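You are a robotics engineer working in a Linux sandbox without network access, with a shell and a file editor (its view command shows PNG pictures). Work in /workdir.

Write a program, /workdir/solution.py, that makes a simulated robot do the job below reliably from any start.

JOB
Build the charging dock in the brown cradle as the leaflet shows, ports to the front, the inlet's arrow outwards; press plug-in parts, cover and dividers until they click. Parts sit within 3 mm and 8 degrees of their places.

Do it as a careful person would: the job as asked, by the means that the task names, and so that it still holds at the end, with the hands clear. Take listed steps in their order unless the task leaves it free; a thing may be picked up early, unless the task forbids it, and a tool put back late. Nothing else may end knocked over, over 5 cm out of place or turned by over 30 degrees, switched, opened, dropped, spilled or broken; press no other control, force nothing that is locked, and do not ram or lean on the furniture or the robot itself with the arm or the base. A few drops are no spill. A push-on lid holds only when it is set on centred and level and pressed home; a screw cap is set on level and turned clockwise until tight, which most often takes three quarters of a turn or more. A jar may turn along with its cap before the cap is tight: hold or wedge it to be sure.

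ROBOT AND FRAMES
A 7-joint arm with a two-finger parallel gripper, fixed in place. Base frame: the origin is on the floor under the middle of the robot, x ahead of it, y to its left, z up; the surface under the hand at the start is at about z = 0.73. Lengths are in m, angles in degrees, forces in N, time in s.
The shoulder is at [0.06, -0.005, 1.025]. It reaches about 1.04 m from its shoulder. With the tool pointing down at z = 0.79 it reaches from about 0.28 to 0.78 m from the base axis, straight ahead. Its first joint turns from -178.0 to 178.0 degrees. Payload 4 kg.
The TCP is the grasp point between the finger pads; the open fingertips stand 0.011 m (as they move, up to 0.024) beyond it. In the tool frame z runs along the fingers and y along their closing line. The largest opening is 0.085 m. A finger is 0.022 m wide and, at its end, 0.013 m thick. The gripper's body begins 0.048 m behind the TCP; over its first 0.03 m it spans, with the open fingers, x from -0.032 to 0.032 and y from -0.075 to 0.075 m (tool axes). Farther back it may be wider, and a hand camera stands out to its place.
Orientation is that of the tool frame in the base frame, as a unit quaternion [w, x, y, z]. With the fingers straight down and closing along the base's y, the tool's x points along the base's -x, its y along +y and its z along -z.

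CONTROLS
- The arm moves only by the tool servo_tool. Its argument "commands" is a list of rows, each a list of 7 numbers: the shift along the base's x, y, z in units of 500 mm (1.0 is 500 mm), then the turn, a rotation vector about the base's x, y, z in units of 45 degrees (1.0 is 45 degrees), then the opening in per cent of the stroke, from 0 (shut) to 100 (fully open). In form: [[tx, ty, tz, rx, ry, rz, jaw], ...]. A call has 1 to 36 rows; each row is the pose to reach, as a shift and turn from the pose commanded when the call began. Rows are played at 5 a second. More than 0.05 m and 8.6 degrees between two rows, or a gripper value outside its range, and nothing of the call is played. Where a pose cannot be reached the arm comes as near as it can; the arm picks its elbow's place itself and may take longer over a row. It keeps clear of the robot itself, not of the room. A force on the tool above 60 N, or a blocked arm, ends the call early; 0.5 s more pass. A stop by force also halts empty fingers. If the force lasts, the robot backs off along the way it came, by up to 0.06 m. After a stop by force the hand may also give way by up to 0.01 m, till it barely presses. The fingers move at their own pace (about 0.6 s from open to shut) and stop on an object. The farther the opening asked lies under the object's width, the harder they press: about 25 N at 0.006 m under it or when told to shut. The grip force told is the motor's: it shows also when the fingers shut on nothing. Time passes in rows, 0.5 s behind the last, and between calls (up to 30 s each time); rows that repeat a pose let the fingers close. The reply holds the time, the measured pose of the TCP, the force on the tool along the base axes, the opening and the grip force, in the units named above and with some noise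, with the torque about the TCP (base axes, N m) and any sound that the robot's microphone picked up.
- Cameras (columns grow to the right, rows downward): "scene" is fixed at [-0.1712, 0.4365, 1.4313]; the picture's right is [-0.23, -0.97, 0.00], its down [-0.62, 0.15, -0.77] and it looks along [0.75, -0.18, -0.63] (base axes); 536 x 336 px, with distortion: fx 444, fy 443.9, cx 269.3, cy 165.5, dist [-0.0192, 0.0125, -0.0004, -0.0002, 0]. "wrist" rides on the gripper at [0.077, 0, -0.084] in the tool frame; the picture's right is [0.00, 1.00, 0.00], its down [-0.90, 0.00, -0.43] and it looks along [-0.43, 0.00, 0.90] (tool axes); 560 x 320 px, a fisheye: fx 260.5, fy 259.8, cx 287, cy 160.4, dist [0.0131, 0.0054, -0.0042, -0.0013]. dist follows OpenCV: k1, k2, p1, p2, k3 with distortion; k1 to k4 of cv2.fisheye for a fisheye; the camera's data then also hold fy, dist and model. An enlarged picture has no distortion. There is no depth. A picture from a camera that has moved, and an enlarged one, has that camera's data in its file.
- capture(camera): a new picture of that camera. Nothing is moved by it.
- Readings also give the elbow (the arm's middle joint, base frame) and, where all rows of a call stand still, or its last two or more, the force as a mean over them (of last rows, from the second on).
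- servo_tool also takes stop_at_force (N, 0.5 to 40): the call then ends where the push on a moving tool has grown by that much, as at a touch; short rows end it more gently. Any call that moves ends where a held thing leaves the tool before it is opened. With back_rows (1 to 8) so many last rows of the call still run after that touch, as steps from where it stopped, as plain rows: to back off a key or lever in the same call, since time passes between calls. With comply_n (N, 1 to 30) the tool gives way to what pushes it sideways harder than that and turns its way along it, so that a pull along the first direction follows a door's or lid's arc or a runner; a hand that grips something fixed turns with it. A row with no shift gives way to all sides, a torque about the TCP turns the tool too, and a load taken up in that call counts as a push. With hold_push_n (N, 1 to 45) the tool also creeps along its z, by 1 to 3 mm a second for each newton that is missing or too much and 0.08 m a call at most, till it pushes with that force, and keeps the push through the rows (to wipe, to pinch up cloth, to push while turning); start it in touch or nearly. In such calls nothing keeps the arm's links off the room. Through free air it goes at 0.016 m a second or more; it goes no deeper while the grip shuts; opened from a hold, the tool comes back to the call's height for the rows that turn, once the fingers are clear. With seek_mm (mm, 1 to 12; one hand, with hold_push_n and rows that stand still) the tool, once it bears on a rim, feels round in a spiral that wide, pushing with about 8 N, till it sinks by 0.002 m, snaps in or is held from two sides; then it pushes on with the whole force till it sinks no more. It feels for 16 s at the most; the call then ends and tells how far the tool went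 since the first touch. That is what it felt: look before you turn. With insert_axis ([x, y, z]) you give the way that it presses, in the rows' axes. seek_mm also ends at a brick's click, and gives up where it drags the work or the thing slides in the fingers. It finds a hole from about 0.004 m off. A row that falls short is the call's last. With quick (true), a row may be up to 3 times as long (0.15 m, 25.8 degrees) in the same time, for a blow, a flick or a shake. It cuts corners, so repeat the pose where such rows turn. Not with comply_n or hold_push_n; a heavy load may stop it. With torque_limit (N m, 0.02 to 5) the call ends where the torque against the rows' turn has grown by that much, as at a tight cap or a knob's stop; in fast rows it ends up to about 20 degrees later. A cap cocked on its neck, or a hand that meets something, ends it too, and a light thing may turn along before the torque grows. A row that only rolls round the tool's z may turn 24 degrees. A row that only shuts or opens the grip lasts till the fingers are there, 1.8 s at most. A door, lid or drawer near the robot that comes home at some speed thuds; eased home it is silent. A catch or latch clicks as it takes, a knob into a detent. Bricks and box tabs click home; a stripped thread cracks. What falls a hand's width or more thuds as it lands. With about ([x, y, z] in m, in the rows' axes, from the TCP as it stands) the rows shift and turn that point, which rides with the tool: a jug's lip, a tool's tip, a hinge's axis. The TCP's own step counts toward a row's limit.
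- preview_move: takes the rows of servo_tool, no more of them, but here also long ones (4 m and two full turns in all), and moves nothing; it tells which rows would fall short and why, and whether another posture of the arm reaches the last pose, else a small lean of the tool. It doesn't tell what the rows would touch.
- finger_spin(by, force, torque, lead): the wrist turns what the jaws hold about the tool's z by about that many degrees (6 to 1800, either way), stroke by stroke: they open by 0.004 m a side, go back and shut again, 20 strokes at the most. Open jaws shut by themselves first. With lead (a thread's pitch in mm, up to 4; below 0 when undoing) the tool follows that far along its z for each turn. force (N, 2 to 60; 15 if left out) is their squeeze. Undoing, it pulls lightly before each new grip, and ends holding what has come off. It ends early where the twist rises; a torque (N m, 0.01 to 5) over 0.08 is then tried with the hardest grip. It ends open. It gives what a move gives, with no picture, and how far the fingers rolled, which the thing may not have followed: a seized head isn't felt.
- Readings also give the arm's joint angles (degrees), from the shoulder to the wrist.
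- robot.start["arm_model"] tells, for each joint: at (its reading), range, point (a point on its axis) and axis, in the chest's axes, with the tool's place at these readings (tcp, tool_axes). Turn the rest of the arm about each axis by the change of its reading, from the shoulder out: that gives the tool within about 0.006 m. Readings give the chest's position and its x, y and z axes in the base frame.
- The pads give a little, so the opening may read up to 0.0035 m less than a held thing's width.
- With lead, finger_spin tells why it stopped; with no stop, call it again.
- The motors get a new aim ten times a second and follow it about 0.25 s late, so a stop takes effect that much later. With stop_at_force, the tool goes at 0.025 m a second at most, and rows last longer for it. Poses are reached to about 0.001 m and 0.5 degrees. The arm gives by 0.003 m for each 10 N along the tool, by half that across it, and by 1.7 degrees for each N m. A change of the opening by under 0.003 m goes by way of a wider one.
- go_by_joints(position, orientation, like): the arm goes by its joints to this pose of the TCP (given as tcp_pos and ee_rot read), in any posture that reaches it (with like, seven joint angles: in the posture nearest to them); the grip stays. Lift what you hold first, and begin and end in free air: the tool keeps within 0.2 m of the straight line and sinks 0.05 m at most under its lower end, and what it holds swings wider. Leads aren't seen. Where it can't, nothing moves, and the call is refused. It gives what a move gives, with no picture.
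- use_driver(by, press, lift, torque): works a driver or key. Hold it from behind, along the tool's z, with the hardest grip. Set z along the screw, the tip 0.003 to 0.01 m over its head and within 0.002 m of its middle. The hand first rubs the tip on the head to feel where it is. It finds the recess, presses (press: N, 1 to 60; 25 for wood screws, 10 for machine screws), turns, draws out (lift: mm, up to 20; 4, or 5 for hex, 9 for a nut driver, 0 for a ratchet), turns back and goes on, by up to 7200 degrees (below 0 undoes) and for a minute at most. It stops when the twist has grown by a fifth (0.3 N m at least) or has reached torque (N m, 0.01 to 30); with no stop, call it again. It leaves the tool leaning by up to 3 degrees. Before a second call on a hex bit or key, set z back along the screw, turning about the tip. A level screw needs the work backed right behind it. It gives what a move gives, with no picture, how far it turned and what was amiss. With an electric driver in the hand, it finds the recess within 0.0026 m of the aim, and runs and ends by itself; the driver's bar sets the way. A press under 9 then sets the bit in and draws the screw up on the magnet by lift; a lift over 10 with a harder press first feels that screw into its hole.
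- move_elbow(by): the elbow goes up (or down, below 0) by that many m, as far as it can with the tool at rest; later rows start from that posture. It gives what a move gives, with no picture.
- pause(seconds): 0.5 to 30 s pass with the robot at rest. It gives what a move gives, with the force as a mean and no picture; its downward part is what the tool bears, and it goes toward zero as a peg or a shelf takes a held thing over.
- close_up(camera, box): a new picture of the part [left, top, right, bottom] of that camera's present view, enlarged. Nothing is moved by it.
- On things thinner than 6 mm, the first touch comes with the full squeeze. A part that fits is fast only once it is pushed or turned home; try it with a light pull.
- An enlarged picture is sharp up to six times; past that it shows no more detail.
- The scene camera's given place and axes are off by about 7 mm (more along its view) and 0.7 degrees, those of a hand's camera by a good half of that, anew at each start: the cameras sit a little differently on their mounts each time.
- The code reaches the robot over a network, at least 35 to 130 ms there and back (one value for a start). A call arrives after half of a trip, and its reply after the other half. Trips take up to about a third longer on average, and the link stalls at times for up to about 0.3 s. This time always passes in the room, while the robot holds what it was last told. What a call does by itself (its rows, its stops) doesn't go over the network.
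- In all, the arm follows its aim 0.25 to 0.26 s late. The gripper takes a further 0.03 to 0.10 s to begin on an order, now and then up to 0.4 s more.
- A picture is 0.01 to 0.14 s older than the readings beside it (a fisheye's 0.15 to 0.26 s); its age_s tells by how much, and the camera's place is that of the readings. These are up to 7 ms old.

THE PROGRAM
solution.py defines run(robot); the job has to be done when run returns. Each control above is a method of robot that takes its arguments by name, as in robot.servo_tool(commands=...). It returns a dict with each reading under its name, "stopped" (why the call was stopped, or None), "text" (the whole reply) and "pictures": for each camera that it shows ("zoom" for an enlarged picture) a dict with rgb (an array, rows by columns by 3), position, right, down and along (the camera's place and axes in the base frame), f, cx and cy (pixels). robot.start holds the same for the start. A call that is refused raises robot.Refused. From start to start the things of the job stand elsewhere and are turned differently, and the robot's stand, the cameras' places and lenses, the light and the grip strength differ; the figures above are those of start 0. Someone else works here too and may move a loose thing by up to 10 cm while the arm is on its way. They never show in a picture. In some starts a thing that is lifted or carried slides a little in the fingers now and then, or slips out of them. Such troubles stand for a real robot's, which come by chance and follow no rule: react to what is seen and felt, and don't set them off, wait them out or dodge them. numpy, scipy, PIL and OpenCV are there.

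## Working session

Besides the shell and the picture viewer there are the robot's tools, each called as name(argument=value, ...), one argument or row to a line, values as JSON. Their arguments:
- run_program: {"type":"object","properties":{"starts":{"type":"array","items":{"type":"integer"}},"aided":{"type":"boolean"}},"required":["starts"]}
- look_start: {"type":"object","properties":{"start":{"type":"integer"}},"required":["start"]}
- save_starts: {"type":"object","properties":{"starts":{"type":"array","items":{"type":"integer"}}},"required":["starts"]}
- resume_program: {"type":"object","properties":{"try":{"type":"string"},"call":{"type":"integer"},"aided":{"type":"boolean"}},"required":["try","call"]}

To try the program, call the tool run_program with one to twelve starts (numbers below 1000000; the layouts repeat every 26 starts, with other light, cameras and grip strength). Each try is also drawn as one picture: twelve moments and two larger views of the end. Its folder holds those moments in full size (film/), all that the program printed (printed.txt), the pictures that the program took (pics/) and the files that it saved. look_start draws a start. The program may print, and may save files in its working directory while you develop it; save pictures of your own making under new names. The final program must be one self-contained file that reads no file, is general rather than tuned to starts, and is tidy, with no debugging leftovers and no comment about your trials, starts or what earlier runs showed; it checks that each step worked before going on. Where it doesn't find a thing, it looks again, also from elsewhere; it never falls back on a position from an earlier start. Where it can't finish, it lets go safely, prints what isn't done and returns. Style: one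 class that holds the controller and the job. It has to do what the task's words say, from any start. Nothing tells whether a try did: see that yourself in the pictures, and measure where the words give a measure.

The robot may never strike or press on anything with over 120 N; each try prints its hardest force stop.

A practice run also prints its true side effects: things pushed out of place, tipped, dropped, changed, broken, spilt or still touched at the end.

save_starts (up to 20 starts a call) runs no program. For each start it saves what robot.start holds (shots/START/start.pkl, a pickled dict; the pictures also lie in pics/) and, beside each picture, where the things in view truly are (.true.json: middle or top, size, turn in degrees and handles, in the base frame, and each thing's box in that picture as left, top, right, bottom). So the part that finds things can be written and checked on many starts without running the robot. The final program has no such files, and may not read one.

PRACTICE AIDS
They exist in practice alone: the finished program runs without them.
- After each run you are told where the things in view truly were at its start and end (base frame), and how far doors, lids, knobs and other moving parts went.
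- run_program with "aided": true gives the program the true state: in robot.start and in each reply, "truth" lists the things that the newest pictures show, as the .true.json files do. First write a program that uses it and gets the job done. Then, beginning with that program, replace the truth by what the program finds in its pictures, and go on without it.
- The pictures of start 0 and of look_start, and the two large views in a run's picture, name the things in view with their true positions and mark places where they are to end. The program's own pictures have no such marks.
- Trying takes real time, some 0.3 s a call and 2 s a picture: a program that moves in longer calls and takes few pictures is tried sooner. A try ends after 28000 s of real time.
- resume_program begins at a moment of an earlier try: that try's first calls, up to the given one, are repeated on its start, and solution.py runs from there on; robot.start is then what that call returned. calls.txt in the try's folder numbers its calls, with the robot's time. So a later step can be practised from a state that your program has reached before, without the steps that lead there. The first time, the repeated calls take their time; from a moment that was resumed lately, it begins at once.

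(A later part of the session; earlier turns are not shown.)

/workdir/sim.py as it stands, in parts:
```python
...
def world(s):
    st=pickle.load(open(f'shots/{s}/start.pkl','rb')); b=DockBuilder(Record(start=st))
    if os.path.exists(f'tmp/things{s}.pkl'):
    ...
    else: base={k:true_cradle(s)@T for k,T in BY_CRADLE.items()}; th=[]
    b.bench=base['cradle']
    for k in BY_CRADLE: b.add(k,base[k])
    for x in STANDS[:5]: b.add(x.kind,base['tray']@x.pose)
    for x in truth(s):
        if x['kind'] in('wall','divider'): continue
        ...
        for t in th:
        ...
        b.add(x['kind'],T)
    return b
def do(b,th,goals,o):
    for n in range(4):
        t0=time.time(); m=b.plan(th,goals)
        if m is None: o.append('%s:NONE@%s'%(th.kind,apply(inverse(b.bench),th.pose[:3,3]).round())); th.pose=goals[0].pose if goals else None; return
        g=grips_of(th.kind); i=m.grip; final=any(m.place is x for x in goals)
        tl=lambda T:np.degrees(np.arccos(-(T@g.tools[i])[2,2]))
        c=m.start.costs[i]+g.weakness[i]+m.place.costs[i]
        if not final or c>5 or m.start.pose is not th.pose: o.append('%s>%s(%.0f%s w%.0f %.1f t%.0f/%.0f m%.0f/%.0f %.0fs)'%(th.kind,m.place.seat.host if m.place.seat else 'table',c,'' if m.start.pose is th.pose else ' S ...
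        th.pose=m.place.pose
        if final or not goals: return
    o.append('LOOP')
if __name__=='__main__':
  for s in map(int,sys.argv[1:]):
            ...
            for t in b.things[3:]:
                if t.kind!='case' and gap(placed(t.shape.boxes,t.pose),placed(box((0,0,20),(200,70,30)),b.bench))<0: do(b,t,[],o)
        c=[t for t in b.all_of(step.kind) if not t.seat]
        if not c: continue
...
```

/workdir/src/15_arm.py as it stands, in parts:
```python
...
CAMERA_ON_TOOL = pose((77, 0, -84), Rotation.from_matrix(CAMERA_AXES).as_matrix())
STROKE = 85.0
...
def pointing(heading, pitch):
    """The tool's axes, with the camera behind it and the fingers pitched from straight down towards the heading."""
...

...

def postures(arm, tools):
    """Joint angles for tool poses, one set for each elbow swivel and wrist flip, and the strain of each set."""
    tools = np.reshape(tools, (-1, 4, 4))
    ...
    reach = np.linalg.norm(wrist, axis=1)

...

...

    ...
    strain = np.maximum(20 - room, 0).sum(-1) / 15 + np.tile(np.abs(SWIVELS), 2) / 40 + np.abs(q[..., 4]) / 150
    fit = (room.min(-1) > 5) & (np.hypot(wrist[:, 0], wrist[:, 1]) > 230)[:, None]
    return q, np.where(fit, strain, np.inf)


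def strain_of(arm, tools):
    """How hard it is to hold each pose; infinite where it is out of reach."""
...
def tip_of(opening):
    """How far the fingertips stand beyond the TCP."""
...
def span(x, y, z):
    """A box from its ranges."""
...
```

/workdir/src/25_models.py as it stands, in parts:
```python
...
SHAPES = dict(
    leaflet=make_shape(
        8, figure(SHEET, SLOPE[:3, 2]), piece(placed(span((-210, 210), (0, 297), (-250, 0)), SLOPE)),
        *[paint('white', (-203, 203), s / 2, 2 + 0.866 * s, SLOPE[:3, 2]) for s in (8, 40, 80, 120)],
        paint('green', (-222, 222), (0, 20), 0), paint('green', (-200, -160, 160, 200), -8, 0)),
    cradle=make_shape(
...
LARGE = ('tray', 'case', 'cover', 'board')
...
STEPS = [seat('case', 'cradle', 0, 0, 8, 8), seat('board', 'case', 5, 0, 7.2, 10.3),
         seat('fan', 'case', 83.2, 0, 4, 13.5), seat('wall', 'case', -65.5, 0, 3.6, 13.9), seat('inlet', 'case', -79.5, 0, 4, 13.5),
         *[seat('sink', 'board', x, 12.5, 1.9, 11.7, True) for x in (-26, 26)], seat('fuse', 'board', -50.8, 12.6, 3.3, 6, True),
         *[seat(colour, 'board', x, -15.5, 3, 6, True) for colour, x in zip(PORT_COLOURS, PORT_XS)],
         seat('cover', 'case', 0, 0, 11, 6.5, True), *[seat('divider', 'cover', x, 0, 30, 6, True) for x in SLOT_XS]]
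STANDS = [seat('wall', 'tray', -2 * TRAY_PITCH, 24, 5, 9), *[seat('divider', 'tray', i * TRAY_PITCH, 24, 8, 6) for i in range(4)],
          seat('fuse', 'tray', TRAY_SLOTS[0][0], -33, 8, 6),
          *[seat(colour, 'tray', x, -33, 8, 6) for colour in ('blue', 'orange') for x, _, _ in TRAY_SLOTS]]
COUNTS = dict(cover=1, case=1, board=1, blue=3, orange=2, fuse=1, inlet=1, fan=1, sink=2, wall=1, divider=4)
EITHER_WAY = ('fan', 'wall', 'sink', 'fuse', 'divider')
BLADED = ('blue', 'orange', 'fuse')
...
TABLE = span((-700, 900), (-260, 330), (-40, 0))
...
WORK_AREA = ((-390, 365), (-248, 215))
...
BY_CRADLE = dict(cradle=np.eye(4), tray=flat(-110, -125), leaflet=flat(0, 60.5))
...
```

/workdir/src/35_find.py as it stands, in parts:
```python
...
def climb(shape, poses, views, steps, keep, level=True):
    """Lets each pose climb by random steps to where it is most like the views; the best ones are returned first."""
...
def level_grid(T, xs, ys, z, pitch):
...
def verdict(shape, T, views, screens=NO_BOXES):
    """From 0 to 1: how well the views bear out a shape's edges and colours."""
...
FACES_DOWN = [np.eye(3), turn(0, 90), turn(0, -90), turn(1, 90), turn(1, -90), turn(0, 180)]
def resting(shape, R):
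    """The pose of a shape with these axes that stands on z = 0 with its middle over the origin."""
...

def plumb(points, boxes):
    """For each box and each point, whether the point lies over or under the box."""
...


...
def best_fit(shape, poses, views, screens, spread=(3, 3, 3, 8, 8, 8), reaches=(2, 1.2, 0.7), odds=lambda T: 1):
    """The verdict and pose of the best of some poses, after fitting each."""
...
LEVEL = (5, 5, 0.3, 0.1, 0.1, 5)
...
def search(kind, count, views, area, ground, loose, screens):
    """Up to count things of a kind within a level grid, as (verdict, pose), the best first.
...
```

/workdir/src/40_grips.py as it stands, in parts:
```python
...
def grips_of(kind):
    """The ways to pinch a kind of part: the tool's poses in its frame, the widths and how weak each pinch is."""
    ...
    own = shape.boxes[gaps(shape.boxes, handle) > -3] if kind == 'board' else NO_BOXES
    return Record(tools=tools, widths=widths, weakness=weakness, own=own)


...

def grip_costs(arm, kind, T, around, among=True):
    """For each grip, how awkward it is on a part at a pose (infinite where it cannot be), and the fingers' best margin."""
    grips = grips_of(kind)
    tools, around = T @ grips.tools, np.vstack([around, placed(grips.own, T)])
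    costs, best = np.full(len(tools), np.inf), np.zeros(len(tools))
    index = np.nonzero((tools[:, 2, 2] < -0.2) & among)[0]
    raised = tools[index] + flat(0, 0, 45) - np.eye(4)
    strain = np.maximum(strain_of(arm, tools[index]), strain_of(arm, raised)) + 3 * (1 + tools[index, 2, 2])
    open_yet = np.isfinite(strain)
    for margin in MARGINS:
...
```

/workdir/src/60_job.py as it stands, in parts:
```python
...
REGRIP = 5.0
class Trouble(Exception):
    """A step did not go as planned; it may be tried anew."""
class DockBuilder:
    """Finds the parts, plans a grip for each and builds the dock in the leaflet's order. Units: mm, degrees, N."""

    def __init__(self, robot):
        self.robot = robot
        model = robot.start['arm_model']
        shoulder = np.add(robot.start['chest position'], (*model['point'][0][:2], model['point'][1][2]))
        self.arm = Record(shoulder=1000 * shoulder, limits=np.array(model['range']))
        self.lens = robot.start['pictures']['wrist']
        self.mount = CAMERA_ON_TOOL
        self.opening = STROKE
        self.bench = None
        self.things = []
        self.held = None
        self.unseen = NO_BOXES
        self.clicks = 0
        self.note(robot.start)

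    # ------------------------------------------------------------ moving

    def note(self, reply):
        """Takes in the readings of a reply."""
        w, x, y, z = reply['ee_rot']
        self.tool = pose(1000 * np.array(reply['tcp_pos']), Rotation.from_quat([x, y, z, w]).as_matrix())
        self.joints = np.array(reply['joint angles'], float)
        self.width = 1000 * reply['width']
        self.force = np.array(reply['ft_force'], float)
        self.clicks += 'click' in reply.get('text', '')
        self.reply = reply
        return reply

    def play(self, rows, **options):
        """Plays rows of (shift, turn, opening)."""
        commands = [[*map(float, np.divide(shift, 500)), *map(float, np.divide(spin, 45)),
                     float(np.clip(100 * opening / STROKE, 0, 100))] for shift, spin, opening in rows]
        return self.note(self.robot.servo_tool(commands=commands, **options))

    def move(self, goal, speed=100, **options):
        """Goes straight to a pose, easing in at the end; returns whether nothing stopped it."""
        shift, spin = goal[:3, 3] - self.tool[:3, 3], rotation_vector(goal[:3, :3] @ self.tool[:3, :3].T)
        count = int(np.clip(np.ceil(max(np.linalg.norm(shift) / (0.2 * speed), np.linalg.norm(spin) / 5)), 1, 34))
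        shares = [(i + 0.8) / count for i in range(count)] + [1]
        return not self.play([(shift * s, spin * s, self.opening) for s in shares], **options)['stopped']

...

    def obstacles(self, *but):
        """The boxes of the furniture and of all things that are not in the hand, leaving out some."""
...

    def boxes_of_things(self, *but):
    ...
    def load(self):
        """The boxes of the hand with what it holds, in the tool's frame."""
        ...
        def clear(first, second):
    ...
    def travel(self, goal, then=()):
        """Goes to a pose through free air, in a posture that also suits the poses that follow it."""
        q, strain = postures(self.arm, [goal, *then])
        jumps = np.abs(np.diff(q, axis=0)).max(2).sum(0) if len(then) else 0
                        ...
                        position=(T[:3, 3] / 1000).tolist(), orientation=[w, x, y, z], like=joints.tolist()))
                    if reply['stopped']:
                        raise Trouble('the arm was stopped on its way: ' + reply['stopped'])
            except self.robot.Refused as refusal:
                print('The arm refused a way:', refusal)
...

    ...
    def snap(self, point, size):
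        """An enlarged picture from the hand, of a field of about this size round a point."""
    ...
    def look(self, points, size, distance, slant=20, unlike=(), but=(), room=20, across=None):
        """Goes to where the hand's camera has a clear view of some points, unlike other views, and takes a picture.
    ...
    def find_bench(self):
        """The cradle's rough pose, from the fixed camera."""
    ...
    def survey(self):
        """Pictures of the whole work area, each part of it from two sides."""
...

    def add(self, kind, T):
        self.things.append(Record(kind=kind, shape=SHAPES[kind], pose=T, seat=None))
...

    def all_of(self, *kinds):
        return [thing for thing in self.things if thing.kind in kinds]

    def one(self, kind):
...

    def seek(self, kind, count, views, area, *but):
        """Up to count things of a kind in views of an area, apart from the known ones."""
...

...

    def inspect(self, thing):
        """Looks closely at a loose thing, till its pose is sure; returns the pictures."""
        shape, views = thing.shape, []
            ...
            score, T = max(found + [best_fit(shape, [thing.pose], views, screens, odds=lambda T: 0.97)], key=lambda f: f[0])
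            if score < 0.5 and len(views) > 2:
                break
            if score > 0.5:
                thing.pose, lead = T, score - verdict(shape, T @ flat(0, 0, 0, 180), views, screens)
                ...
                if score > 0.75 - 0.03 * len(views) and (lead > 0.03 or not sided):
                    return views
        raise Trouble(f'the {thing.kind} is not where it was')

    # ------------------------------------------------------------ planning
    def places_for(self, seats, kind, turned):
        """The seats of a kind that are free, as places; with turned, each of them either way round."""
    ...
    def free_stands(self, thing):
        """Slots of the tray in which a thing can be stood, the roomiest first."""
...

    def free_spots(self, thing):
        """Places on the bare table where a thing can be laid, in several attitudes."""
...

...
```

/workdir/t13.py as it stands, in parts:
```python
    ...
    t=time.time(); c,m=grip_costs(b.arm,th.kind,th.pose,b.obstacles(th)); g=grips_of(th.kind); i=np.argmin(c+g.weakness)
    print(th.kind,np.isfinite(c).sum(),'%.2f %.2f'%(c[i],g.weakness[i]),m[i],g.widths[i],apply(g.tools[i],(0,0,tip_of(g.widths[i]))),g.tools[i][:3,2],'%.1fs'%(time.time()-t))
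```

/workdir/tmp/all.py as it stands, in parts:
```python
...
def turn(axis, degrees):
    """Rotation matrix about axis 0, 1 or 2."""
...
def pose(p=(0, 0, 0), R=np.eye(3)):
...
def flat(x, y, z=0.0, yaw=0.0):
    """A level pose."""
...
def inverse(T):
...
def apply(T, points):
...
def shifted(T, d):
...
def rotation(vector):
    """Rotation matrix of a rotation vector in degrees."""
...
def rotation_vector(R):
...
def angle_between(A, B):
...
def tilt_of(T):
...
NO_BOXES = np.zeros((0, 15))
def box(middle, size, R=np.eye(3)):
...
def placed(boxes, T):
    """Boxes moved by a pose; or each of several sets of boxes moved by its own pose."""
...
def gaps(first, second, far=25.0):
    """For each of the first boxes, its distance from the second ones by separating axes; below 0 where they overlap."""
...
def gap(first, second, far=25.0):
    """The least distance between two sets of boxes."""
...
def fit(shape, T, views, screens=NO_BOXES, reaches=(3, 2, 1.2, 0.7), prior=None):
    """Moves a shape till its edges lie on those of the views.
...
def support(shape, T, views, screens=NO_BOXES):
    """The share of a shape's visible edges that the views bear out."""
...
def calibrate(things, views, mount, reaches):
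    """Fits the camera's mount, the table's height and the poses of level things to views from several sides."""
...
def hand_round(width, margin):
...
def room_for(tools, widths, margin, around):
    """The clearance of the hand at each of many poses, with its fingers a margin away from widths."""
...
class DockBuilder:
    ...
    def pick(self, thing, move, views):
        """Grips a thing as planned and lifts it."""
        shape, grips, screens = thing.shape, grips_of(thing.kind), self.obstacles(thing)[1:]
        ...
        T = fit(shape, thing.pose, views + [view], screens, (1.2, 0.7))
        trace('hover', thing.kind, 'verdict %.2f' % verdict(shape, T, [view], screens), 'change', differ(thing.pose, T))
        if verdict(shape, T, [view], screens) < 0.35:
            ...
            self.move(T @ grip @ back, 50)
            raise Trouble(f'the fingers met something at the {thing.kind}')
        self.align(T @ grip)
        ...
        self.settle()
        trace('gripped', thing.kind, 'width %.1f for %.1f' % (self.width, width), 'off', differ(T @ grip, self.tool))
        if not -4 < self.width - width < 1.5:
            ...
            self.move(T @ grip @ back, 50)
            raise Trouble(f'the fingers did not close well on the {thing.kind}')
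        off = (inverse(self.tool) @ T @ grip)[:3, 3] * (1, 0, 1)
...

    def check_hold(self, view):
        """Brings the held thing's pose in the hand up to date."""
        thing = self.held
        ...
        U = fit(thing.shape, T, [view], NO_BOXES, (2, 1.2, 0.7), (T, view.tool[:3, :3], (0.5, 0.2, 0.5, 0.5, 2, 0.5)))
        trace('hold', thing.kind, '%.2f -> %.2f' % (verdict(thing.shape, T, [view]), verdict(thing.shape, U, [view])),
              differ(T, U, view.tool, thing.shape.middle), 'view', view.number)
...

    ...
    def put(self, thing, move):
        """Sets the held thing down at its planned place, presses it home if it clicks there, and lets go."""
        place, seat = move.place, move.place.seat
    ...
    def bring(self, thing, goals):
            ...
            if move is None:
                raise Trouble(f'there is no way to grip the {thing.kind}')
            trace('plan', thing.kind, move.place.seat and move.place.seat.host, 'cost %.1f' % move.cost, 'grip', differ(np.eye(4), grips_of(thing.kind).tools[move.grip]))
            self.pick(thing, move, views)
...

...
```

```bash
cd /workdir; python3 - <<'E'
s=open('src/15_arm.py').read()
s=s.replace('''def postures(arm, tools):
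    """Joint angles for tool poses, one set for each elbow swivel and wrist flip, and the strain of each set."""''','''def postures(arm, tools, spare=5):
    """Joint angles for tool poses, one set for each elbow swivel and wrist flip, and the strain of each set.

    The strain is infinite unless all joints have so many degrees to spare.
    """''')
s=s.replace("fit = (room.min(-1) > 5) & (np.hypot(wrist[:, 0], wrist[:, 1]) > 230)[:, None]","fit = (room.min(-1) > spare) & (np.hypot(wrist[:, 0], wrist[:, 1]) > 205 + 5 * spare)[:, None]")
s+='''

def drawn_back(tools):
    """The tool's poses with its fingers just clear of what they would grip."""
    return tools @ flat(0, 0, -28)


def hovering(tools):
    """The tool's poses from which it goes to a grip."""
    return flat(0, 0, 18) @ drawn_back(tools)
'''
open('src/15_arm.py','w').write(s)

s=open('src/40_grips.py').read()
s=s.replace("""    return Record(tools=tools, widths=widths, weakness=weakness, own=own)
""",'''    return Record(tools=tools, widths=widths, weakness=weakness, own=own, rough=False)


def grabs_of(shape, T):
    """Rough ways to pinch a small part as it lies, with the pads askew to its faces."""
    rows = []
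    for heading, pitch, roll in itertools.product(range(0, 360, 12), range(-60, 61, 15), range(-30, 31, 10)):
        R = T[:3, :3].T @ pointing(heading, pitch) @ turn(0, roll)
        across, (x, _, z) = shape.hull @ R[:, 1], shape.boxes[0, :3] @ R
        width, skew = np.ptp(across), np.degrees(np.arccos(min(np.abs(R[:, 1]).max(), 1)))
        rows += [(pose(R @ (x, across.min() + width / 2, z + beyond - tip_of(width)), R), width, skew / 6 + 6 / (beyond + 1.5))
                 for beyond in (0, 2.5, 5)]
    tools, widths, weakness = map(np.array, zip(*rows))
    return Record(tools=tools, widths=widths, weakness=weakness, own=NO_BOXES, rough=True)
''')
s=s.replace('''def grip_costs(arm, kind, T, around, among=True):''','''def grip_costs(arm, grips, T, around, among=True):''')
s=s.replace('''    grips = grips_of(kind)
    tools, around''','''    tools, around''')
s=s.replace("""    raised = tools[index] + flat(0, 0, 45) - np.eye(4)
    strain = np.maximum(strain_of(arm, tools[index]), strain_of(arm, raised)) + 3 * (1 + tools[index, 2, 2])
""","""    on_the_way = (tools[index], hovering(tools[index]), flat(0, 0, 45) @ tools[index])
    strain = np.max([strain_of(arm, poses) for poses in on_the_way], 0) + 3 * (1 + tools[index, 2, 2])
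""")
open('src/40_grips.py','w').write(s)

s=open('src/35_find.py').read()
s=s.replace('''def plumb(points''','''def levelled(shape, T):
    """The nearest pose in which one of a shape's faces is level."""
    k = np.abs(T[2, :3]).argmax()
    R = Rotation.align_vectors([(0, 0, 1)], [T[:3, k] * np.sign(T[2, k])])[0].as_matrix() @ T[:3, :3]
    return pose(apply(T, shape.middle) - R @ shape.middle, R)


def plumb(points''')
open('src/35_find.py','w').write(s)

s=open('src/60_job.py').read()
a=s.index("    def __init__"); b=s.index("    def obstacles")
s=s[:a]+'''    def __init__(self, robot):
        self.robot = robot
        model = robot.start['arm_model']
        shoulder = np.add(robot.start['chest position'], (*model['point'][0][:2], model['point'][1][2]))
        self.arm = Record(shoulder=1000 * shoulder, limits=np.array(model['range']))
        self.lens = robot.start['pictures']['wrist']
        self.mount = CAMERA_ON_TOOL
        self.opening = STROKE
        self.bench = None
        self.things = [Record(kind=kind, shape=SHAPES[kind], pose=None, seat=None, failed=[])
                       for kind in [*BY_CRADLE, *(step.kind for step in STEPS)]]
        self.held = None
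        self.unseen = NO_BOXES
        self.snaps = 0
        self.note(robot.start)
        self.aim = self.home = self.tool

    # ------------------------------------------------------------ moving

    def note(self, reply):
        """Takes in the readings of a reply."""
        w, x, y, z = reply['ee_rot']
        self.tool = pose(1000 * np.array(reply['tcp_pos']), Rotation.from_quat([x, y, z, w]).as_matrix())
        self.joints = np.array(reply['joint angles'], float)
        self.width = 1000 * reply['width']
        self.snaps += 'snap' in reply.get('text', '').partition('heard:')[2].partition('\\n')[0]
        self.reply = reply
        return reply

    def play(self, shift, spin, shares, **options):
        """Plays rows that are shares of a shift and a turn, and keeps track of the commanded pose."""
        row = np.concatenate([np.divide(shift, 500), np.divide(spin, 45)])
        commands = [[*(share * row).tolist(), 100 * self.opening / STROKE] for share in shares]
        reply = self.note(self.robot.servo_tool(commands=commands, **options))
        gone = self.tool[:3, 3] - self.aim[:3, 3]
        share = gone @ shift / (np.dot(shift, shift) + 1e-9) if reply['stopped'] else 1
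        self.aim = pose(self.aim[:3, 3] + share * np.array(shift), rotation(share * np.array(spin)) @ self.aim[:3, :3])
        astray = np.linalg.norm(self.aim[:3, 3] - self.tool[:3, 3]) > 2.5 + 0.4 * np.linalg.norm(reply['ft_force'])
        if astray or 'now the measured' in reply['text']:
            self.aim = self.tool
        return not reply['stopped']

    def move(self, goal, speed=60, **options):
        """Goes straight to a pose, easing in at the end; returns whether nothing stopped it."""
        shift, spin = goal[:3, 3] - self.aim[:3, 3], rotation_vector(goal[:3, :3] @ self.aim[:3, :3].T)
        count = int(np.clip(np.ceil(max(np.linalg.norm(shift) / (0.2 * speed), np.linalg.norm(spin) / 5)), 1, 34))
        return self.play(shift, spin, [(i + 0.8) / count for i in range(count)] + [1], **options)

    def feel(self, goal, force, speed):
        """Goes straight towards a pose till the tool meets this force; returns whether it got there."""
        return self.move(goal, speed, stop_at_force=force)

    def rise(self, height, speed=60, **options):
        return self.move(shifted(self.aim, (0, 0, height)), speed, **options)

    def settle(self):
        self.note(self.robot.pause(seconds=0.5))

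    def set_opening(self, opening):
        self.opening = float(np.clip(opening, 0, STROKE))
        self.play(np.zeros(3), np.zeros(3), [0])

'''+s[b:]
s=s.replace("q, strain = postures(self.arm, [goal, *then])","q, strain = postures(self.arm, [goal, *then], 0)")
s=s.replace("""                    if reply['stopped']:
                        raise Trouble('the arm was stopped on its way: ' + reply['stopped'])
""","""                    self.aim = self.tool if reply['stopped'] else pose(T[:3, 3], self.tool[:3, :3])
                    if reply['stopped']:
                        self.rise(15)
                        raise Trouble('the arm was stopped on its way: ' + reply['stopped'])
""")
a=s.index("    def add(self"); b=s.index("    def all_of")
s=s[:a]+s[b:]
a=s.index("    def seek(self"); b=s.index("    def inspect")
s=s[:a]+'''    def loose(self, *kinds):
        return [thing for thing in self.all_of(*kinds or COUNTS) if not thing.seat]

    def seek(self, kind, count, views, area, *but):
        """Up to count things of a kind in views of an area, apart from the known ones."""
        level = ('cradle', 'tray') + ('case', 'cover') * (kind not in LARGE)
        bases = [t for t in self.things if t.pose is not None and (t.kind in level or t.seat) and not any(t is o for o in but)]
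        ground = np.vstack([placed(TABLE, self.bench)] + [placed(t.shape.boxes, t.pose) for t in bases])
        return search(kind, count, views, area, ground, self.boxes_of_things(*bases, *but), self.obstacles(*but)[1:])

    def find_workplace(self):
        """Finds the cradle, the tray and the leaflet, calibrates the hand's camera on them and takes stock."""
        self.bench = self.find_bench()
        if self.bench is None:
            raise Trouble('the cradle was not found')
        cradle, tray, leaflet = map(self.one, BY_CRADLE)
        for thing in (cradle, tray, leaflet):
            thing.pose = self.bench @ BY_CRADLE[thing.kind]
        self.unseen = placed(span(*WORK_AREA, (0, 65)), self.bench)
        views = self.survey()
        views.append(self.look(apply(tray.pose, (0, 20, 14)), 240, 250, slant=52, room=25))
        for thing in (cradle, tray, leaflet):
            thing.pose = climb(thing.shape, [thing.pose] * 3, views, (20, 10, 5, 2.5), 1)[0]
        for reach in (8, 5, 8, 5):
            self.mount = calibrate([cradle, tray], views, self.mount, (reach, 0.75 * reach, 3.5, 3, 2, 1.2, 0.8))
            borne_out = min(support(thing.shape, thing.pose, views) for thing in (cradle, tray))
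            trace('calibrated', differ(CAMERA_ON_TOOL, self.mount), '%.2f' % borne_out)
            if reach < 8 and borne_out > 0.65:
                break
        if borne_out < 0.55:
            raise Trouble("the hand's camera could not be calibrated")
        self.bench, self.unseen = cradle.pose, NO_BOXES
        leaflet.pose = best_fit(leaflet.shape, [leaflet.pose], views, NO_BOXES, LEVEL, (4, 2, 1.2))[1]
        for thing, stand in zip(self.all_of('wall', 'divider'), STANDS):
            thing.pose = tray.pose @ stand.pose
        self.take_stock(views)

    def take_stock(self, views):
        """Checks the loose things against pictures of the whole work area, and looks there for the missing ones."""
        tray = self.one('tray')
        tray.pose = best_fit(tray.shape, [tray.pose, climb(tray.shape, [tray.pose] * 3, views, (20, 10, 5, 2.5), 1)[0]],
                             views, self.boxes_of_things(tray), LEVEL, (4, 2, 1.2, 0.7))[1]
        for thing in self.loose():
            if thing.pose is not None:
                score, T = best_fit(thing.shape, [thing.pose], views, self.boxes_of_things(thing), (1, 1, 0.5, 2, 3, 2))
                thing.pose = T if score > (0.35 if thing.kind in ('wall', 'divider') else 0.55) else None
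        for kind in COUNTS:
            missing = [thing for thing in self.loose(kind) if thing.pose is None]
            found = self.seek(kind, len(missing), views, level_grid(self.bench, *WORK_AREA, 0, 3)) if missing else ()
            for thing, (score, T) in zip(missing, found):
                trace('found', kind, '%.2f' % score, apply(T, thing.shape.middle).round())
                thing.pose = T if score > 0.45 else None
            for view in views:
                view.layers.clear()

    def search_near(self, thing, point):
        """Looks for a thing within a hand's length of a point."""
        thing.pose, point = None, np.array([*point[:2], self.bench[2, 3]])
        views = []
        for slant in (10, 30, 30):
            views.append(self.look(point + (0, 0, 10), 330, 280, slant, views, room=40))
        reach = 130 + thing.shape.size.max() / 2
        for score, T in self.seek(thing.kind, 1, views, level_grid(flat(*point), *[(-reach, reach)] * 2, 0, 3)):
            trace('found near', thing.kind, '%.2f' % score, apply(T, thing.shape.middle).round())
            thing.pose = T if score > 0.5 else None

    def locate(self, thing):
        """Makes sure of a loose thing's pose, searching farther and farther if it is gone; returns close pictures of it."""
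        views = None
        if thing.pose is not None:
            views = self.inspect(thing)
            if not views:
                print(f'The {thing.kind} is not where it was; looking round.')
                self.search_near(thing, apply(thing.pose, thing.shape.middle))
                views = thing.pose is not None and self.inspect(thing)
        if not views:
            thing.pose = None
            self.take_stock(self.survey())
            views = thing.pose is not None and self.inspect(thing)
        if not views:
            raise Trouble(f'the {thing.kind} was not found')
        return views

'''+s[b:]
s=s.replace('''"""Looks closely at a loose thing, till its pose is sure; returns the pictures."""''','''"""Looks closely at a loose thing till its pose is sure; returns the pictures, or None if it is not there."""''')
s=s.replace("""            if score < 0.5 and len(views) > 2:
                break
""","""            if score < 0.3 + 0.2 * (len(views) > 2):
                trace('inspect', thing.kind, '%.2f' % score)
                break
""")
s=s.replace("""                    return views
        raise Trouble(f'the {thing.kind} is not where it was')
""","""                    return views
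        return None
""")
a=s.index("    def free_spots(self"); 
s=s[:a]+'''    def free_spots(self, thing, as_it_is):
        """Places on the bare table where a thing can be laid, in its present attitude or in some steady ones."""
        shape, others = thing.shape, self.obstacles(thing)[1:]
        nearest = max(FACES_DOWN, key=lambda R: R[2] @ thing.pose[2, :3])
        attitudes = [nearest] if thing.kind in LARGE else [nearest, FACES_DOWN[thing.kind in BLADED]]
        if thing.kind in BLADED:
            attitudes = [R for R in attitudes if R[2, 2] < 0.5]
        grid = level_grid(self.bench, (-335, 320), (-205, 150), 0, 10).reshape(-1, 3)
        awkward = np.abs(np.linalg.norm((grid - self.arm.shoulder)[:, :2], axis=1) - 540) / 60
        places = []
        for R, yaw in itertools.product([thing.pose[:3, :3]] if as_it_is else np.unique(attitudes, axis=0), range(0, 360, 45)):
            T = flat(0, 0, 0, yaw) @ resting(shape, R)
            boxes = placed(box(shape.middle, shape.size), T) + np.pad(grid, ((0, 0), (0, 12)))
            room = gaps(boxes, others, 50)
            best = np.argmax(room / 6 - awkward)
            if room[best] > 10:
                places.append(Record(host=None, seat=None, pose=shifted(T, grid[best])))
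        return places

    def plan(self, thing, goals, grips):
        """The first move on the best way of bringing a thing to one of some places; without any, of putting it aside."""
        around = self.obstacles(thing)
        weakness = grips.weakness + sum(4 * (np.abs(grips.tools - T)[:, :3] / (0.3, 0.3, 0.3, 6) < 1).all((1, 2)) for T in thing.failed)

        def rate(place, among=True):
            place.costs, place.margins = grip_costs(self.arm, grips, place.pose, around, among)
            if place.seat:
                place.costs += 6 * (1 + (place.pose @ grips.tools)[:, 2, 2]) * place.seat.clicks
            return place

        def best_move(start, places):
            moves = [Record(cost=np.inf)]
            for place in places:
                costs = start.costs + weakness + place.costs + place.rest
                i = costs.argmin()
                moves.append(Record(cost=costs[i], place=place, grip=grips.tools[i], width=grips.widths[i], rough=grips.rough,
                                    margins=(start.margins[i], place.margins[i])))
            return min(moves, key=lambda move: move.cost)

        start = Record(pose=thing.pose, seat=None, costs=np.zeros(1), margins=np.zeros(1))
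        if thing is not self.held and np.isinf(rate(start).costs).all():
            return None
        for goal in goals:
            rate(goal).rest = 0
        places, move = list(goals), best_move(start, goals)
        stages = ((lambda: [] if grips.rough else self.free_stands(thing), 2 * REGRIP),
                  (lambda: self.free_spots(thing, grips.rough), 3.5 * REGRIP))
        for more, enough in stages:
            if move.cost > enough:
                onward = list(places)
                for place in more():
                    rate(place, True if goals else np.isfinite(start.costs))
                    lying = place.host is None and abs(place.pose[2, 2]) < 0.9
                    place.rest = REGRIP + (best_move(place, onward).cost if goals else REGRIP * lying)
                    places.append(place)
                move = best_move(start, places)
        return move if np.isfinite(move.cost) else None
'''
open('src/60_job.py','w').write(s)
E
cat > src/70_handle.py <<'E'

    # ------------------------------------------------------------ handling

    def confirm(self, thing, views):
        """Looks at a thing from over it, sharpens its pose and returns whether it is still there."""
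        shape, screens = thing.shape, self.obstacles(thing)[1:]
        self.settle()
        view = self.snap(apply(thing.pose, shape.middle), 60 + shape.size.max())
        score, T = best_fit(shape, [thing.pose], [view], screens, (1, 1, 0.5, 1, 1, 3))
        trace('hover', thing.kind, 'verdict %.2f' % score, 'change', differ(thing.pose, T, at=shape.middle), 'view', view.number)
        if score < 0.45 or np.linalg.norm(apply(T, shape.middle) - apply(thing.pose, shape.middle)) > 2:
            return False
        T = fit(shape, thing.pose, views + [view], screens, (1.2, 0.7))
        if angle_between(T, levelled(shape, T)) < 2.5:
            T = fit(shape, levelled(shape, T), views + [view], screens, (0.7,), (levelled(shape, T), np.eye(3), (2, 2, 2, 0.1, 0.1, 3)))
        thing.pose = T
        return True

    def let_go(self, opening):
        """Opens the fingers and draws them away."""
        self.set_opening(opening)
        self.held = None
        self.move(drawn_back(self.aim), 40)
        self.rise(18)

    def pick(self, thing, move, views):
        """Grips a thing as planned and lifts it."""
        opening = move.width + 2 * move.margins[0]
        self.set_opening(opening)
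        self.travel(hovering(thing.pose @ move.grip), [thing.pose @ move.grip])
        if not self.confirm(thing, views):
            raise Trouble(f'the {thing.kind} has moved')
        goal = thing.pose @ move.grip
        self.move(drawn_back(goal), 50)
        self.feel(goal, 5, 20)
        if np.linalg.norm(self.tool[:3, 3] - goal[:3, 3]) > 2:
            self.let_go(opening)
            raise Trouble(f'the fingers met something at the {thing.kind}')
        self.set_opening(0)
        self.settle()
        trace('gripped', thing.kind, 'width %.1f for %.1f' % (self.width, move.width), 'off', differ(goal, self.tool))
        least = thing.shape.size.min() if move.rough else move.width
        if not least - min(3, least / 2) < self.width < move.width + 1.5:
            self.let_go(opening)
            raise Trouble(f'the fingers did not close well on the {thing.kind}')
        thing.in_hand = shifted(inverse(move.grip), (inverse(self.tool) @ goal)[:3, 3] * (1, 0, 1))
        self.held, thing.width = thing, self.width
        if not self.rise(18, 25, stop_at_force=12) and self.holds():
            self.let_go(opening)
            raise Trouble(f'the {thing.kind} is stuck')
        self.rise(27)

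    def holds(self):
        """Whether the held thing is still between the fingers; notes where it is, or where it fell."""
        thing = self.held
        thing.pose = self.tool @ thing.in_hand
        if self.width > 0.5 * min(thing.width, thing.shape.size.min()):
            return True
        print(f'The {thing.kind} has slipped out.')
        self.held, thing.pose = None, shifted(thing.pose, (0, 0, self.bench[2, 3] + 10 - apply(thing.pose, thing.shape.middle)[2]))
        return False

    def check_hold(self, view):
        """Brings the held thing's pose in the hand up to date."""
        thing = self.held
        T = view.tool @ thing.in_hand
        U = fit(thing.shape, T, [view], NO_BOXES, (2, 1.2, 0.7), (T, view.tool[:3, :3], (0.5, 0.2, 0.5, 0.5, 2, 0.5)))
        trace('hold', thing.kind, '%.2f -> %.2f' % (support(thing.shape, T, [view]), support(thing.shape, U, [view])),
              differ(T, U, view.tool, thing.shape.middle), 'view', view.number, 'true', true_slide(thing.kind, T, view.tool))
        view.items = [(thing.kind, T)]

    def refit(self, host, view):
        """Brings the pose of a thing that takes a part up to date."""
        screens = np.vstack([self.obstacles(host)[1:], placed(self.held.shape.boxes, view.tool @ self.held.in_hand)])
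        play = 4 if host.kind == 'tray' else 1.5
        T = fit(host.shape, host.pose, [view], screens, (play, play / 2, 0.7, 0.7), (host.pose, np.eye(3), (play / 2, play / 2, 0.02, 0.01, 0.01, 0.4)))
        trace('refit', host.kind, differ(host.pose, T), '%.2f' % support(host.shape, T, [view], screens))
        host.pose = T
        view.items.append((host.kind, T))

    def insert(self, goal, seat):
        """Lowers the held thing into its seat, feeling for the way in; returns whether it is home."""
        snaps = self.snaps

        def height():
            return self.tool[2, 3] - goal[2, 3]

        def home():
            return self.snaps > snaps if seat.clicks else height() < seat.depth / 2

        def press(force):
            if self.feel(shifted(self.aim, (0, 0, -height() - 4 - 0.35 * force)), force, 8):
                self.move(shifted(self.aim, (0, 0, self.tool[2, 3] - self.aim[2, 3])), 20)

        if self.feel(shifted(goal, (0, 0, seat.depth + 4)), 4, 25):
            press(4)
        if not home() and seat.depth - 1.5 < height() < seat.depth + 5 and self.holds():
            self.play(np.zeros(3), np.zeros(3), [0] * 3, hold_push_n=8, seek_mm=3, insert_axis=[0, 0, -1])
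        for force in (10, 16, 24) if seat.clicks else (7,):
            if not home() and height() < seat.depth - 0.5 and self.held and self.holds():
                press(force)
        if not home() and height() < seat.depth + 5 and self.held and self.holds():
            self.play(np.zeros(3), np.zeros(3), [0] * 3, hold_push_n=16 if seat.clicks else 8, seek_mm=4, insert_axis=[0, 0, -1])
        if home() and not seat.clicks and height() > 1.5:
            press(6)
        return home()

    def put(self, thing, move):
        """Sets the held thing down at its planned place, presses it home if it clicks there, and lets go."""
        place, seat = move.place, move.place.seat
        for attempt in range(3):
            goal = place.pose @ inverse(thing.in_hand)
            above = shifted(goal, (0, 0, 28 + (seat.depth if seat else 6)))
            if attempt:
                self.rise(above[2, 3] - self.aim[2, 3], 25)
            else:
                self.travel(above, [goal])
            self.settle()
            if not self.held or not self.holds():
                raise Trouble(f'the {thing.kind} is no longer in the hand')
            if not seat:
                self.goal = goal
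                if self.feel(shifted(goal, (0, 0, 8)), 3, 25):
                    self.feel(shifted(goal, (0, 0, -10)), 3, 10)
                break
            view = self.snap(apply(thing.pose, thing.shape.middle) - (0, 0, 15), 130)
            self.check_hold(view)
            self.refit(place.host, view)
            place.pose = place.host.pose @ place.local
            goal = self.goal = place.pose @ inverse(thing.in_hand)
            self.move(shifted(goal, (0, 0, seat.depth + 20)), 40)
            if self.insert(goal, seat):
                break
        else:
            self.goal = None
            self.rise(40, 25)
            raise Trouble(f'the {thing.kind} would not go into the {seat.host}')
        thing.pose, self.goal = self.tool @ thing.in_hand, None
        trace('put', thing.kind, differ(place.pose, thing.pose))
        self.let_go(max(thing.width, move.width) + 2 * move.margins[1])
        thing.pose = place.pose

    def is_seated(self, thing):
        """Looks from over a thing whether it sits where it should."""
        shape, screens = thing.shape, self.obstacles(thing)[1:]
        self.settle()
        view = self.snap(apply(thing.pose, shape.middle), 60 + shape.size.max())
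        T = fit(shape, thing.pose, [view], screens, (2, 1.2, 0.7), (thing.pose, np.eye(3), (1, 1, 0.05, 0.1, 0.1, 1.5)))
        trace('after', thing.kind, differ(thing.pose, T), '%.2f %.2f' % (support(shape, T, [view], screens), verdict(shape, T, [view], screens)), 'view', view.number)
        view.items = [(thing.kind, T)]
        if thing.kind in LARGE:
            thing.pose = T
        return True

    def shift(self, thing, move, views):
        """Carries out a move; after a trouble with it, the same grip is shunned."""
        trace('plan', thing.kind, '>', move.place.seat and move.place.seat.host, 'rough' * move.rough, 'cost %.1f' % move.cost, 'w %.1f' % move.width, 'margins', np.array(move.margins),
              'tilts %.0f %.0f' % tuple(180 - tilt_of(T @ move.grip) for T in (thing.pose, move.place.pose)))
        thing.failed.append(move.grip)
        self.pick(thing, move, views)
        self.put(thing, move)
        thing.failed.pop()

    def put_aside(self):
        """Sets down whatever is still in the hand."""
        self.settle()
        if self.held and self.holds():
            thing = self.held
            grip = Record(tools=inverse(thing.in_hand)[None], widths=np.array([thing.width]), weakness=np.zeros(1), own=NO_BOXES, rough=False)
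            move = self.plan(thing, [], grip)
            grip.rough = True
            move = move or self.plan(thing, [], grip)
            if move is None:
                raise Trouble(f'there is no place to put the {thing.kind} down')
            self.put(thing, move)

    # ------------------------------------------------------------ the job

    def next_move(self, thing, goals):
        """A move towards the goals, or else one that brings the thing out to where it can be gripped well."""
        move = self.plan(thing, goals, grips_of(thing.kind))
        if (move is None or move.cost > 6 * REGRIP) and thing.kind not in LARGE:
            move = self.plan(thing, [], grabs_of(thing.shape, thing.pose)) or move
        return move

    def make_room(self, thing):
        """Puts aside the nearest loose neighbour of a thing that cannot be gripped."""
        boxes = placed(thing.shape.boxes, thing.pose)
        others = [(gap(boxes, placed(t.shape.boxes, t.pose), 80), t) for t in self.loose() if t is not thing and t.pose is not None]
        for distance, other in sorted(others, key=lambda found: found[0])[:3]:
            if distance < 80:
                views = self.locate(other)
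                move = self.next_move(other, [])
                if move:
                    return self.shift(other, move, views)
        raise Trouble(f'there is no way to grip the {thing.kind}')

    def bring(self, thing, step=None):
        """Brings a thing to a step's seat, regripping it on the way if need be; without a step, puts it aside."""
        for _ in range(6):
            views = self.locate(thing)
            move = self.next_move(thing, self.places_for([step], thing.kind, thing.kind in EITHER_WAY) if step else [])
            if move is None:
                self.make_room(thing)
                continue
            self.shift(thing, move, views)
            if step is None or move.place.seat is step:
                return
        raise Trouble(f'the {thing.kind} could not be brought to its place')

    def fit_part(self, step):
        """Does one step of the leaflet."""
        self.put_aside()
        shape = SHAPES[step.kind]
        room = placed(box(shape.middle + (0, 0, 20), shape.size + (10, 10, 40)), self.one(step.host).pose @ step.pose)
        for thing in self.loose():
            if thing.kind != step.kind and thing.pose is not None and gap(placed(thing.shape.boxes, thing.pose), room) < 0:
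                self.bring(thing)

        def trouble_with(thing):
            if thing.pose is None:
                return np.inf
            boxes = placed(thing.shape.boxes, thing.pose)
            return len(thing.failed) + tilt_of(thing.pose) / 90 - gap(boxes, self.obstacles(thing, self.one('tray'))[1:]) / 25 - 9 * (gap(boxes, room, 40) < 40)

        thing = min(self.loose(step.kind), key=trouble_with)
        self.bring(thing, step)
        if not self.is_seated(thing):
            raise Trouble(f'the {thing.kind} does not sit in its place')
        thing.seat = step

    def persist(self, task, *arguments, tries):
        """Does a task, anew after each trouble; returns whether it was done."""
        for _ in range(tries):
            try:
                task(*arguments)
                return True
            except (Trouble, self.robot.Refused) as trouble:
                print('Trouble:', trouble)
        return False

    def retire(self):
        """Lets go and takes the hand away from the work."""
        self.put_aside()
        self.travel(self.home)

    def build(self):
        to_do = list(STEPS)
        if self.persist(self.find_workplace, tries=3):
            while to_do and self.persist(self.fit_part, to_do[0], tries=9):
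                to_do.pop(0)
            self.persist(self.retire, tries=2)
        print('Not fitted: ' + ', '.join(step.kind for step in to_do) if to_do else 'The dock is built.')


def run(robot):
    DockBuilder(robot).build()
E
cat > dev/log.py <<'E'


import pickle, time, re as _re, traceback as _tb, builtins as _bi
np.set_printoptions(suppress=True, linewidth=200, precision=2)
_LOG, _VIEWS, _T0, _B, _STATES = [], [], time.time(), [], {}
_TRACE = open('trace.txt', 'w')
_NAMES = {'dock case':'case','main board':'board','mains inlet':'inlet','insulating wall':'wall','small fan':'fan','fuse carrier':'fuse','heat sink':'sink','blue port module':'blue','orange port module':'orange','dock cover':'cover','teal divider':'divider'}
def trace(*a):
    _bi.print('%4.0f' % (_B[0].reply['t'] if _B else 0), *a, file=_TRACE, flush=True)
def print(*a):
    trace('!!', *a)
    if str(a[0]).startswith(('Not', 'The dock')): _bi.print(*a)
def differ(A, B, frame=None, at=(0, 0, 0)):
    R = (A if frame is None else frame)[:3, :3]
    d = R.T @ (apply(B, at) - apply(A, at)); r = R.T @ rotation_vector(B[:3, :3] @ A[:3, :3].T)
    return '(%.1f %.1f %.1f | %.1f %.1f %.1f)' % (*d, *r)
def true_slide(kind, T, tool):
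    c = apply(T, SHAPES[kind].middle)
    xs = [x for x in _WRAP.truth or () if _NAMES[x['name']] == kind]
    if not xs: return None
    x = min(xs, key=lambda x: np.linalg.norm(np.array(x['centre']) * 1000 - c)); e = tool[:3, :3].T @ (np.array(x['centre']) * 1000 - c)
    return '%s tilt %d%s' % (e.round(1), x['tilt'], ' SLID' if np.linalg.norm(e) > 1.8 or abs(x['tilt'] - tilt_of(T)) > 3.5 else '')
_snap = DockBuilder.snap
_make_view = make_view
def make_view(rgb, *a, **k):
    v = _make_view(rgb, *a, **k); v.rgb = rgb; v.hand = a[5] if len(a) > 5 else NO_BOXES
    return v
def _flush():
    if _VIEWS: _LOG[-1]['items'] = getattr(_VIEWS.pop(), 'items', None)
def _snap2(self, point, size):
    _flush()
    v = _snap(self, point, size)
    _LOG.append(dict(png=cv2.imencode('.jpg', v.rgb, [cv2.IMWRITE_JPEG_QUALITY, 97, cv2.IMWRITE_JPEG_SAMPLING_FACTOR, cv2.IMWRITE_JPEG_SAMPLING_FACTOR_444])[1], tool=v.tool, mount=self.mount, f=v.f, middle=v.middle, distance=v.distance, hand=v.hand,
                     width=self.width, point=point, size=size, joints=self.joints, t=self.reply['t'], truth=_WRAP.truth, call=_WRAP.n, state=_state(self),
                     things=[(t.kind, t.pose, bool(t.seat)) for t in self.things], held=self.held and (self.held.kind, self.held.in_hand)))
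    v.number = len(_LOG) - 1; _VIEWS.append(v)
    return v
DockBuilder.snap = _snap2
_fit_part = DockBuilder.fit_part
def _fit_part2(self, step):
    n = [step is s for s in STEPS].index(True)
    trace('=== step', n, step.kind, 'call', _WRAP.n, 'real %.0f' % (time.time() - _T0))
    _STATES[_WRAP.n] = _state(self)
    return _fit_part(self, step)
DockBuilder.fit_part = _fit_part2
def _save(**k):
    _flush()
    pickle.dump(dict(views=_LOG, states=_STATES, **k), open('log.pkl', 'wb'))
class _Wrap:
    """Counts calls and writes those in contact to the trace."""
    def __init__(s, robot): s.r = robot; s.start = robot.start; s.Refused = robot.Refused; s.n = 0; s.truth = None; s.texts = open('texts.txt', 'w')
    def __getattr__(s, name):
        def call(**k):
            r = getattr(s.r, name)(**k)
            s.n += 1
            s.truth = r.get('truth', s.truth)
            _bi.print('#%d' % s.n, name, {a: (len(b), np.round(np.multiply(b[-1], (500, 500, 500, 45, 45, 45, .85)), 1).tolist()) if a == 'commands' else b for a, b in k.items() if a not in ('box',)}, '\n', r.get('text'), file=s.texts, flush=True)
            goal = getattr(_B[0], 'goal', None) if _B else None
            heard = _re.findall('heard: (.*)', r.get('text', ''))
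            if 'tcp_pos' in r and name != 'close_up' and (r.get('stopped') or heard or 'short' in r['text'] or 'seek_mm' in k):
                d = goal is not None and (1000 * np.array(r['tcp_pos']) - goal[:3, 3]).round(1)
                why = (r.get('stopped') or '').split(': ', 1)[-1]
                trace('  #%d' % s.n, name[:5], *['%s%s' % (a[:4], b) for a, b in k.items() if a in ('stop_at_force', 'hold_push_n', 'seek_mm')], 'at', d, 'F %.0f' % np.linalg.norm(r['ft_force']), 'w %.1f' % (1000 * r['width']), 'touch' if 'as much as' in why else why[:70], *heard, 'SHORT' * ('short' in r['text']))
            return r
        return call
def _state(b):
    return pickle.dumps({k: v for k, v in dict(vars(b), held=b.held and [t is b.held for t in b.things].index(True), things=[dict(vars(t), shape=None, seat=t.seat and 1 + [t.seat is s for s in STEPS].index(True)) for t in b.things]).items() if k not in ('robot', 'reply', 'lens')})
def _begin(robot):
    global _WRAP
    _WRAP = _Wrap(robot); b = DockBuilder(_WRAP); _B.append(b); return b
def run(robot):
    b = _begin(robot)
    try:
        b.build()
    except Exception:
        trace(_tb.format_exc()); _bi.print(_tb.format_exc()[-300:])
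    trace('end real %.0f' % (time.time() - _T0))
    _save()
E
python3 - <<'E'
s=open('/workdir/lib.py').read()
s+='''
def restore(state,s=0):
    st=pickle.load(open(f'/workdir/shots/{s}/start.pkl','rb')); b=DockBuilder(Record(start=st)); d=pickle.loads(state)
    vars(b).update(d); b.things=[Record(**dict(t,shape=SHAPES[t['kind']],seat=t['seat'] and STEPS[t['seat']-1])) for t in d['things']]
    b.held=None if d['held'] is None else b.things[d['held']]
    return b
'''
open('/workdir/lib.py','w').write(s)
s=open('/workdir/sim.py').read()
s=s.replace("    b.bench=base['cradle']\n","    b.bench=base['cradle']\n    def add(k,T): [t for t in b.all_of(k) if t.pose is None][0].pose=T\n    b.add=add\n")
a=s.index("def do("); b=s.index("if __name__")
s=s[:a]+'''def do(b,th,goals,o):
    for n in range(5):
        t0=time.time(); m=b.next_move(th,goals)
        if m is None: o.append('%s:NONE@%s'%(th.kind,apply(inverse(b.bench),th.pose[:3,3]).round())); th.pose=goals[0].pose if goals else None; return
        final=any(m.place is x for x in goals); tl=lambda T:np.degrees(np.arccos(-(T@m.grip)[2,2])); c=m.cost-m.place.rest
        if not final or c>5: o.append('%s>%s(%.0f%s w%.0f t%.0f/%.0f m%.0f/%.0f %.0fs)'%(th.kind,m.place.seat.host if m.place.seat else 'table',c,' ROUGH'*m.rough,m.width,tl(th.pose),tl(m.place.pose),*m.margins,time.time()-t0))
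        th.pose=m.place.pose
        if final or not goals: return
    o.append('LOOP')
'''+s[b:]
s=s.replace("if t.kind!='case' and gap","if t.pose is not None and t.kind!='case' and gap").replace("if not t.seat]","if not t.seat and t.pose is not None]")
open('/workdir/sim.py','w').write(s)
E
./build.sh log; (timeout 500 python3 sim.py 1 10 > tmp/o1.txt 2>&1 &  timeout 500 python3 sim.py 0 3 11 17 > tmp/o2.txt 2>&1; wait); cat tmp/o1.txt tmp/o2.txt
```

```text
1709 solution.py
1 orange>tray(1 w18 t1/0 m6/6 4s) inlet>table(2 w19 t15/15 m6/6 7s) blue>board(6 w14 t22/15 m6/3 3s) blue:NONE@[-252.  153.    8.]
10 blue>tray(6 w18 t50/30 m2/6 1s) orange>table(2 w20 t8/0 m6/6 3s) inlet>table(7 ROUGH w26 t45/45 m6/6 2s) orange>tray(6 w18 t15/75 m6/3 8s) blue>tray(7 w18 t15/75 m6/6 7s) blue>table(2 w18 t3/0 m6/6 11s) blue>tray(5 w18 t75/15 m6/6 6s) orange>table(6 w20 t3/0 m2/6 16s) orange>tray(5 w18 t75/15 m6/6 6s)
0 fan>table(1 w10 t0/0 m6/6 4s) board>case(9 w24 t15/15 m3/3 1s) fuse>table(4 ROUGH w26 t10/10 m6/6 4s) blue>board(8 w14 t27/15 m2/3 3s) blue>table(2 w18 t1/0 m6/6 13s) blue>tray(5 w18 t60/30 m6/6 7s) blue>table(2 w18 t12/0 m6/6 12s) blue>tray(5 w18 t60/30 m6/6 7s)
3 fuse>tray(1 w11 t0/0 m6/6 1s) board>case(8 w24 t0/0 m3/3 1s) fan>table(7 ROUGH w36 t18/18 m6/6 2s) blue>table(3 w18 t3/15 m2/6 11s) blue>tray(5 w18 t60/30 m6/6 6s) blue>table(1 w18 t1/0 m6/6 11s) blue>tray(5 w18 t60/30 m6/6 7s) blue>table(2 w20 t1/0 m6/6 10s) blue>tray(5 w18 t60/30 m6/6 6s) orange>tray(5 w14 t30/60 m6/6 7s)
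11 sink>table(1 w14 t0/0 m6/6 3s) fuse>table(12 ROUGH w30 t0/0 m2/6 3s) blue>tray(5 w18 t33/45 m3/6 1s) case>cradle(5 w53 t30/30 m6/6 0s) board>case(8 w24 t0/0 m6/3 1s) fuse>tray(4 w22 t33/30 m6/6 3s) blue>tray(7 w18 t30/60 m3/6 7s) blue>tray(5 w18 t3/75 m6/6 7s)
17 inlet>table(6 ROUGH w27 t15/15 m3/6 2s) blue>tray(5 w18 t75/15 m6/6 5s) blue>table(2 w20 t12/0 m6/6 7s) blue>tray(5 w18 t15/75 m6/6 4s) blue>tray(5 w18 t18/60 m6/6 4s)
```

```bash
cd /workdir; cat > t21.py <<'E'
from sim import *
b=world(1); th=min(b.all_of('blue'),key=lambda t:np.linalg.norm(apply(inverse(b.bench),t.pose[:3,3])-(-252,153,8)))
c=apply(th.pose,th.shape.middle); print(c,np.linalg.norm(c[:2]-b.arm.shoulder[:2]),b.arm.shoulder,differ(b.bench,b.one('leaflet').pose),differ(b.bench,th.pose), apply(inverse(b.bench),b.arm.shoulder))
g=grabs_of(th.shape,th.pose); tools=th.pose@g.tools
s=strain_of(b.arm,tools); ok=np.isfinite(s); print(len(tools),ok.sum())
ar=b.obstacles(th); room=room_for(tools[ok],g.widths[ok],1.7,ar)
for i in np.argsort(-room)[:6]:
    T=inverse(b.bench)@tools[ok][i]; h=placed(hand_round(round(g.widths[ok][i],1),1.7),tools[ok][i])
    j=gaps(h,ar).argmin(); k=gaps(ar,h).argmin()
    print('%.1f'%room[i],T[:3,2],T[:3,1],'hand box',j,'obst',k,apply(inverse(b.bench),ar[k,:3]),ar[k,3:6],'hover',strain_of(b.arm,hovering(tools[ok][i])))
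for t in b.things:
    if t.pose is not None and np.linalg.norm(t.pose[:3,3]-c)<200: print(t.kind,differ(b.bench,t.pose))
E
python3 t21.py
```

```text
[931.11 -48.64 738.01] 872.3717878249654 [  60.1    0.1 1024.7] (-0.5 61.5 3.2 | -0.4 0.0 0.1) (-251.5 153.1 8.4 | 58.2 -82.1 -88.4) [ 318.07 -492.09  294.7 ]
5670 984
-4.2 [-0.14  0.53 -0.84] [-0.26 -0.84 -0.48] hand box 4 obst 0 [100.  35. -20.] [800. 295.  20.] hover [0.66]
-4.2 [-0.14  0.53 -0.84] [0.26 0.84 0.48] hand box 0 obst 0 [100.  35. -20.] [800. 295.  20.] hover [0.16]
-6.3 [-0.14  0.53 -0.84] [0.26 0.84 0.48] hand box 0 obst 0 [100.  35. -20.] [800. 295.  20.] hover [0.16]
-6.3 [-0.14  0.53 -0.84] [-0.26 -0.84 -0.48] hand box 4 obst 0 [100.  35. -20.] [800. 295.  20.] hover [0.66]
-8.4 [-0.14  0.53 -0.84] [-0.26 -0.84 -0.48] hand box 4 obst 0 [100.  35. -20.] [800. 295.  20.] hover [0.65]
-8.4 [-0.14  0.53 -0.84] [0.26 0.84 0.48] hand box 0 obst 0 [100.  35. -20.] [800. 295.  20.] hover [0.16]
case (-227.9 -0.2 -0.7 | 0.0 0.0 -4.0)
blue (-251.5 153.1 8.4 | 58.2 -82.1 -88.4)
```

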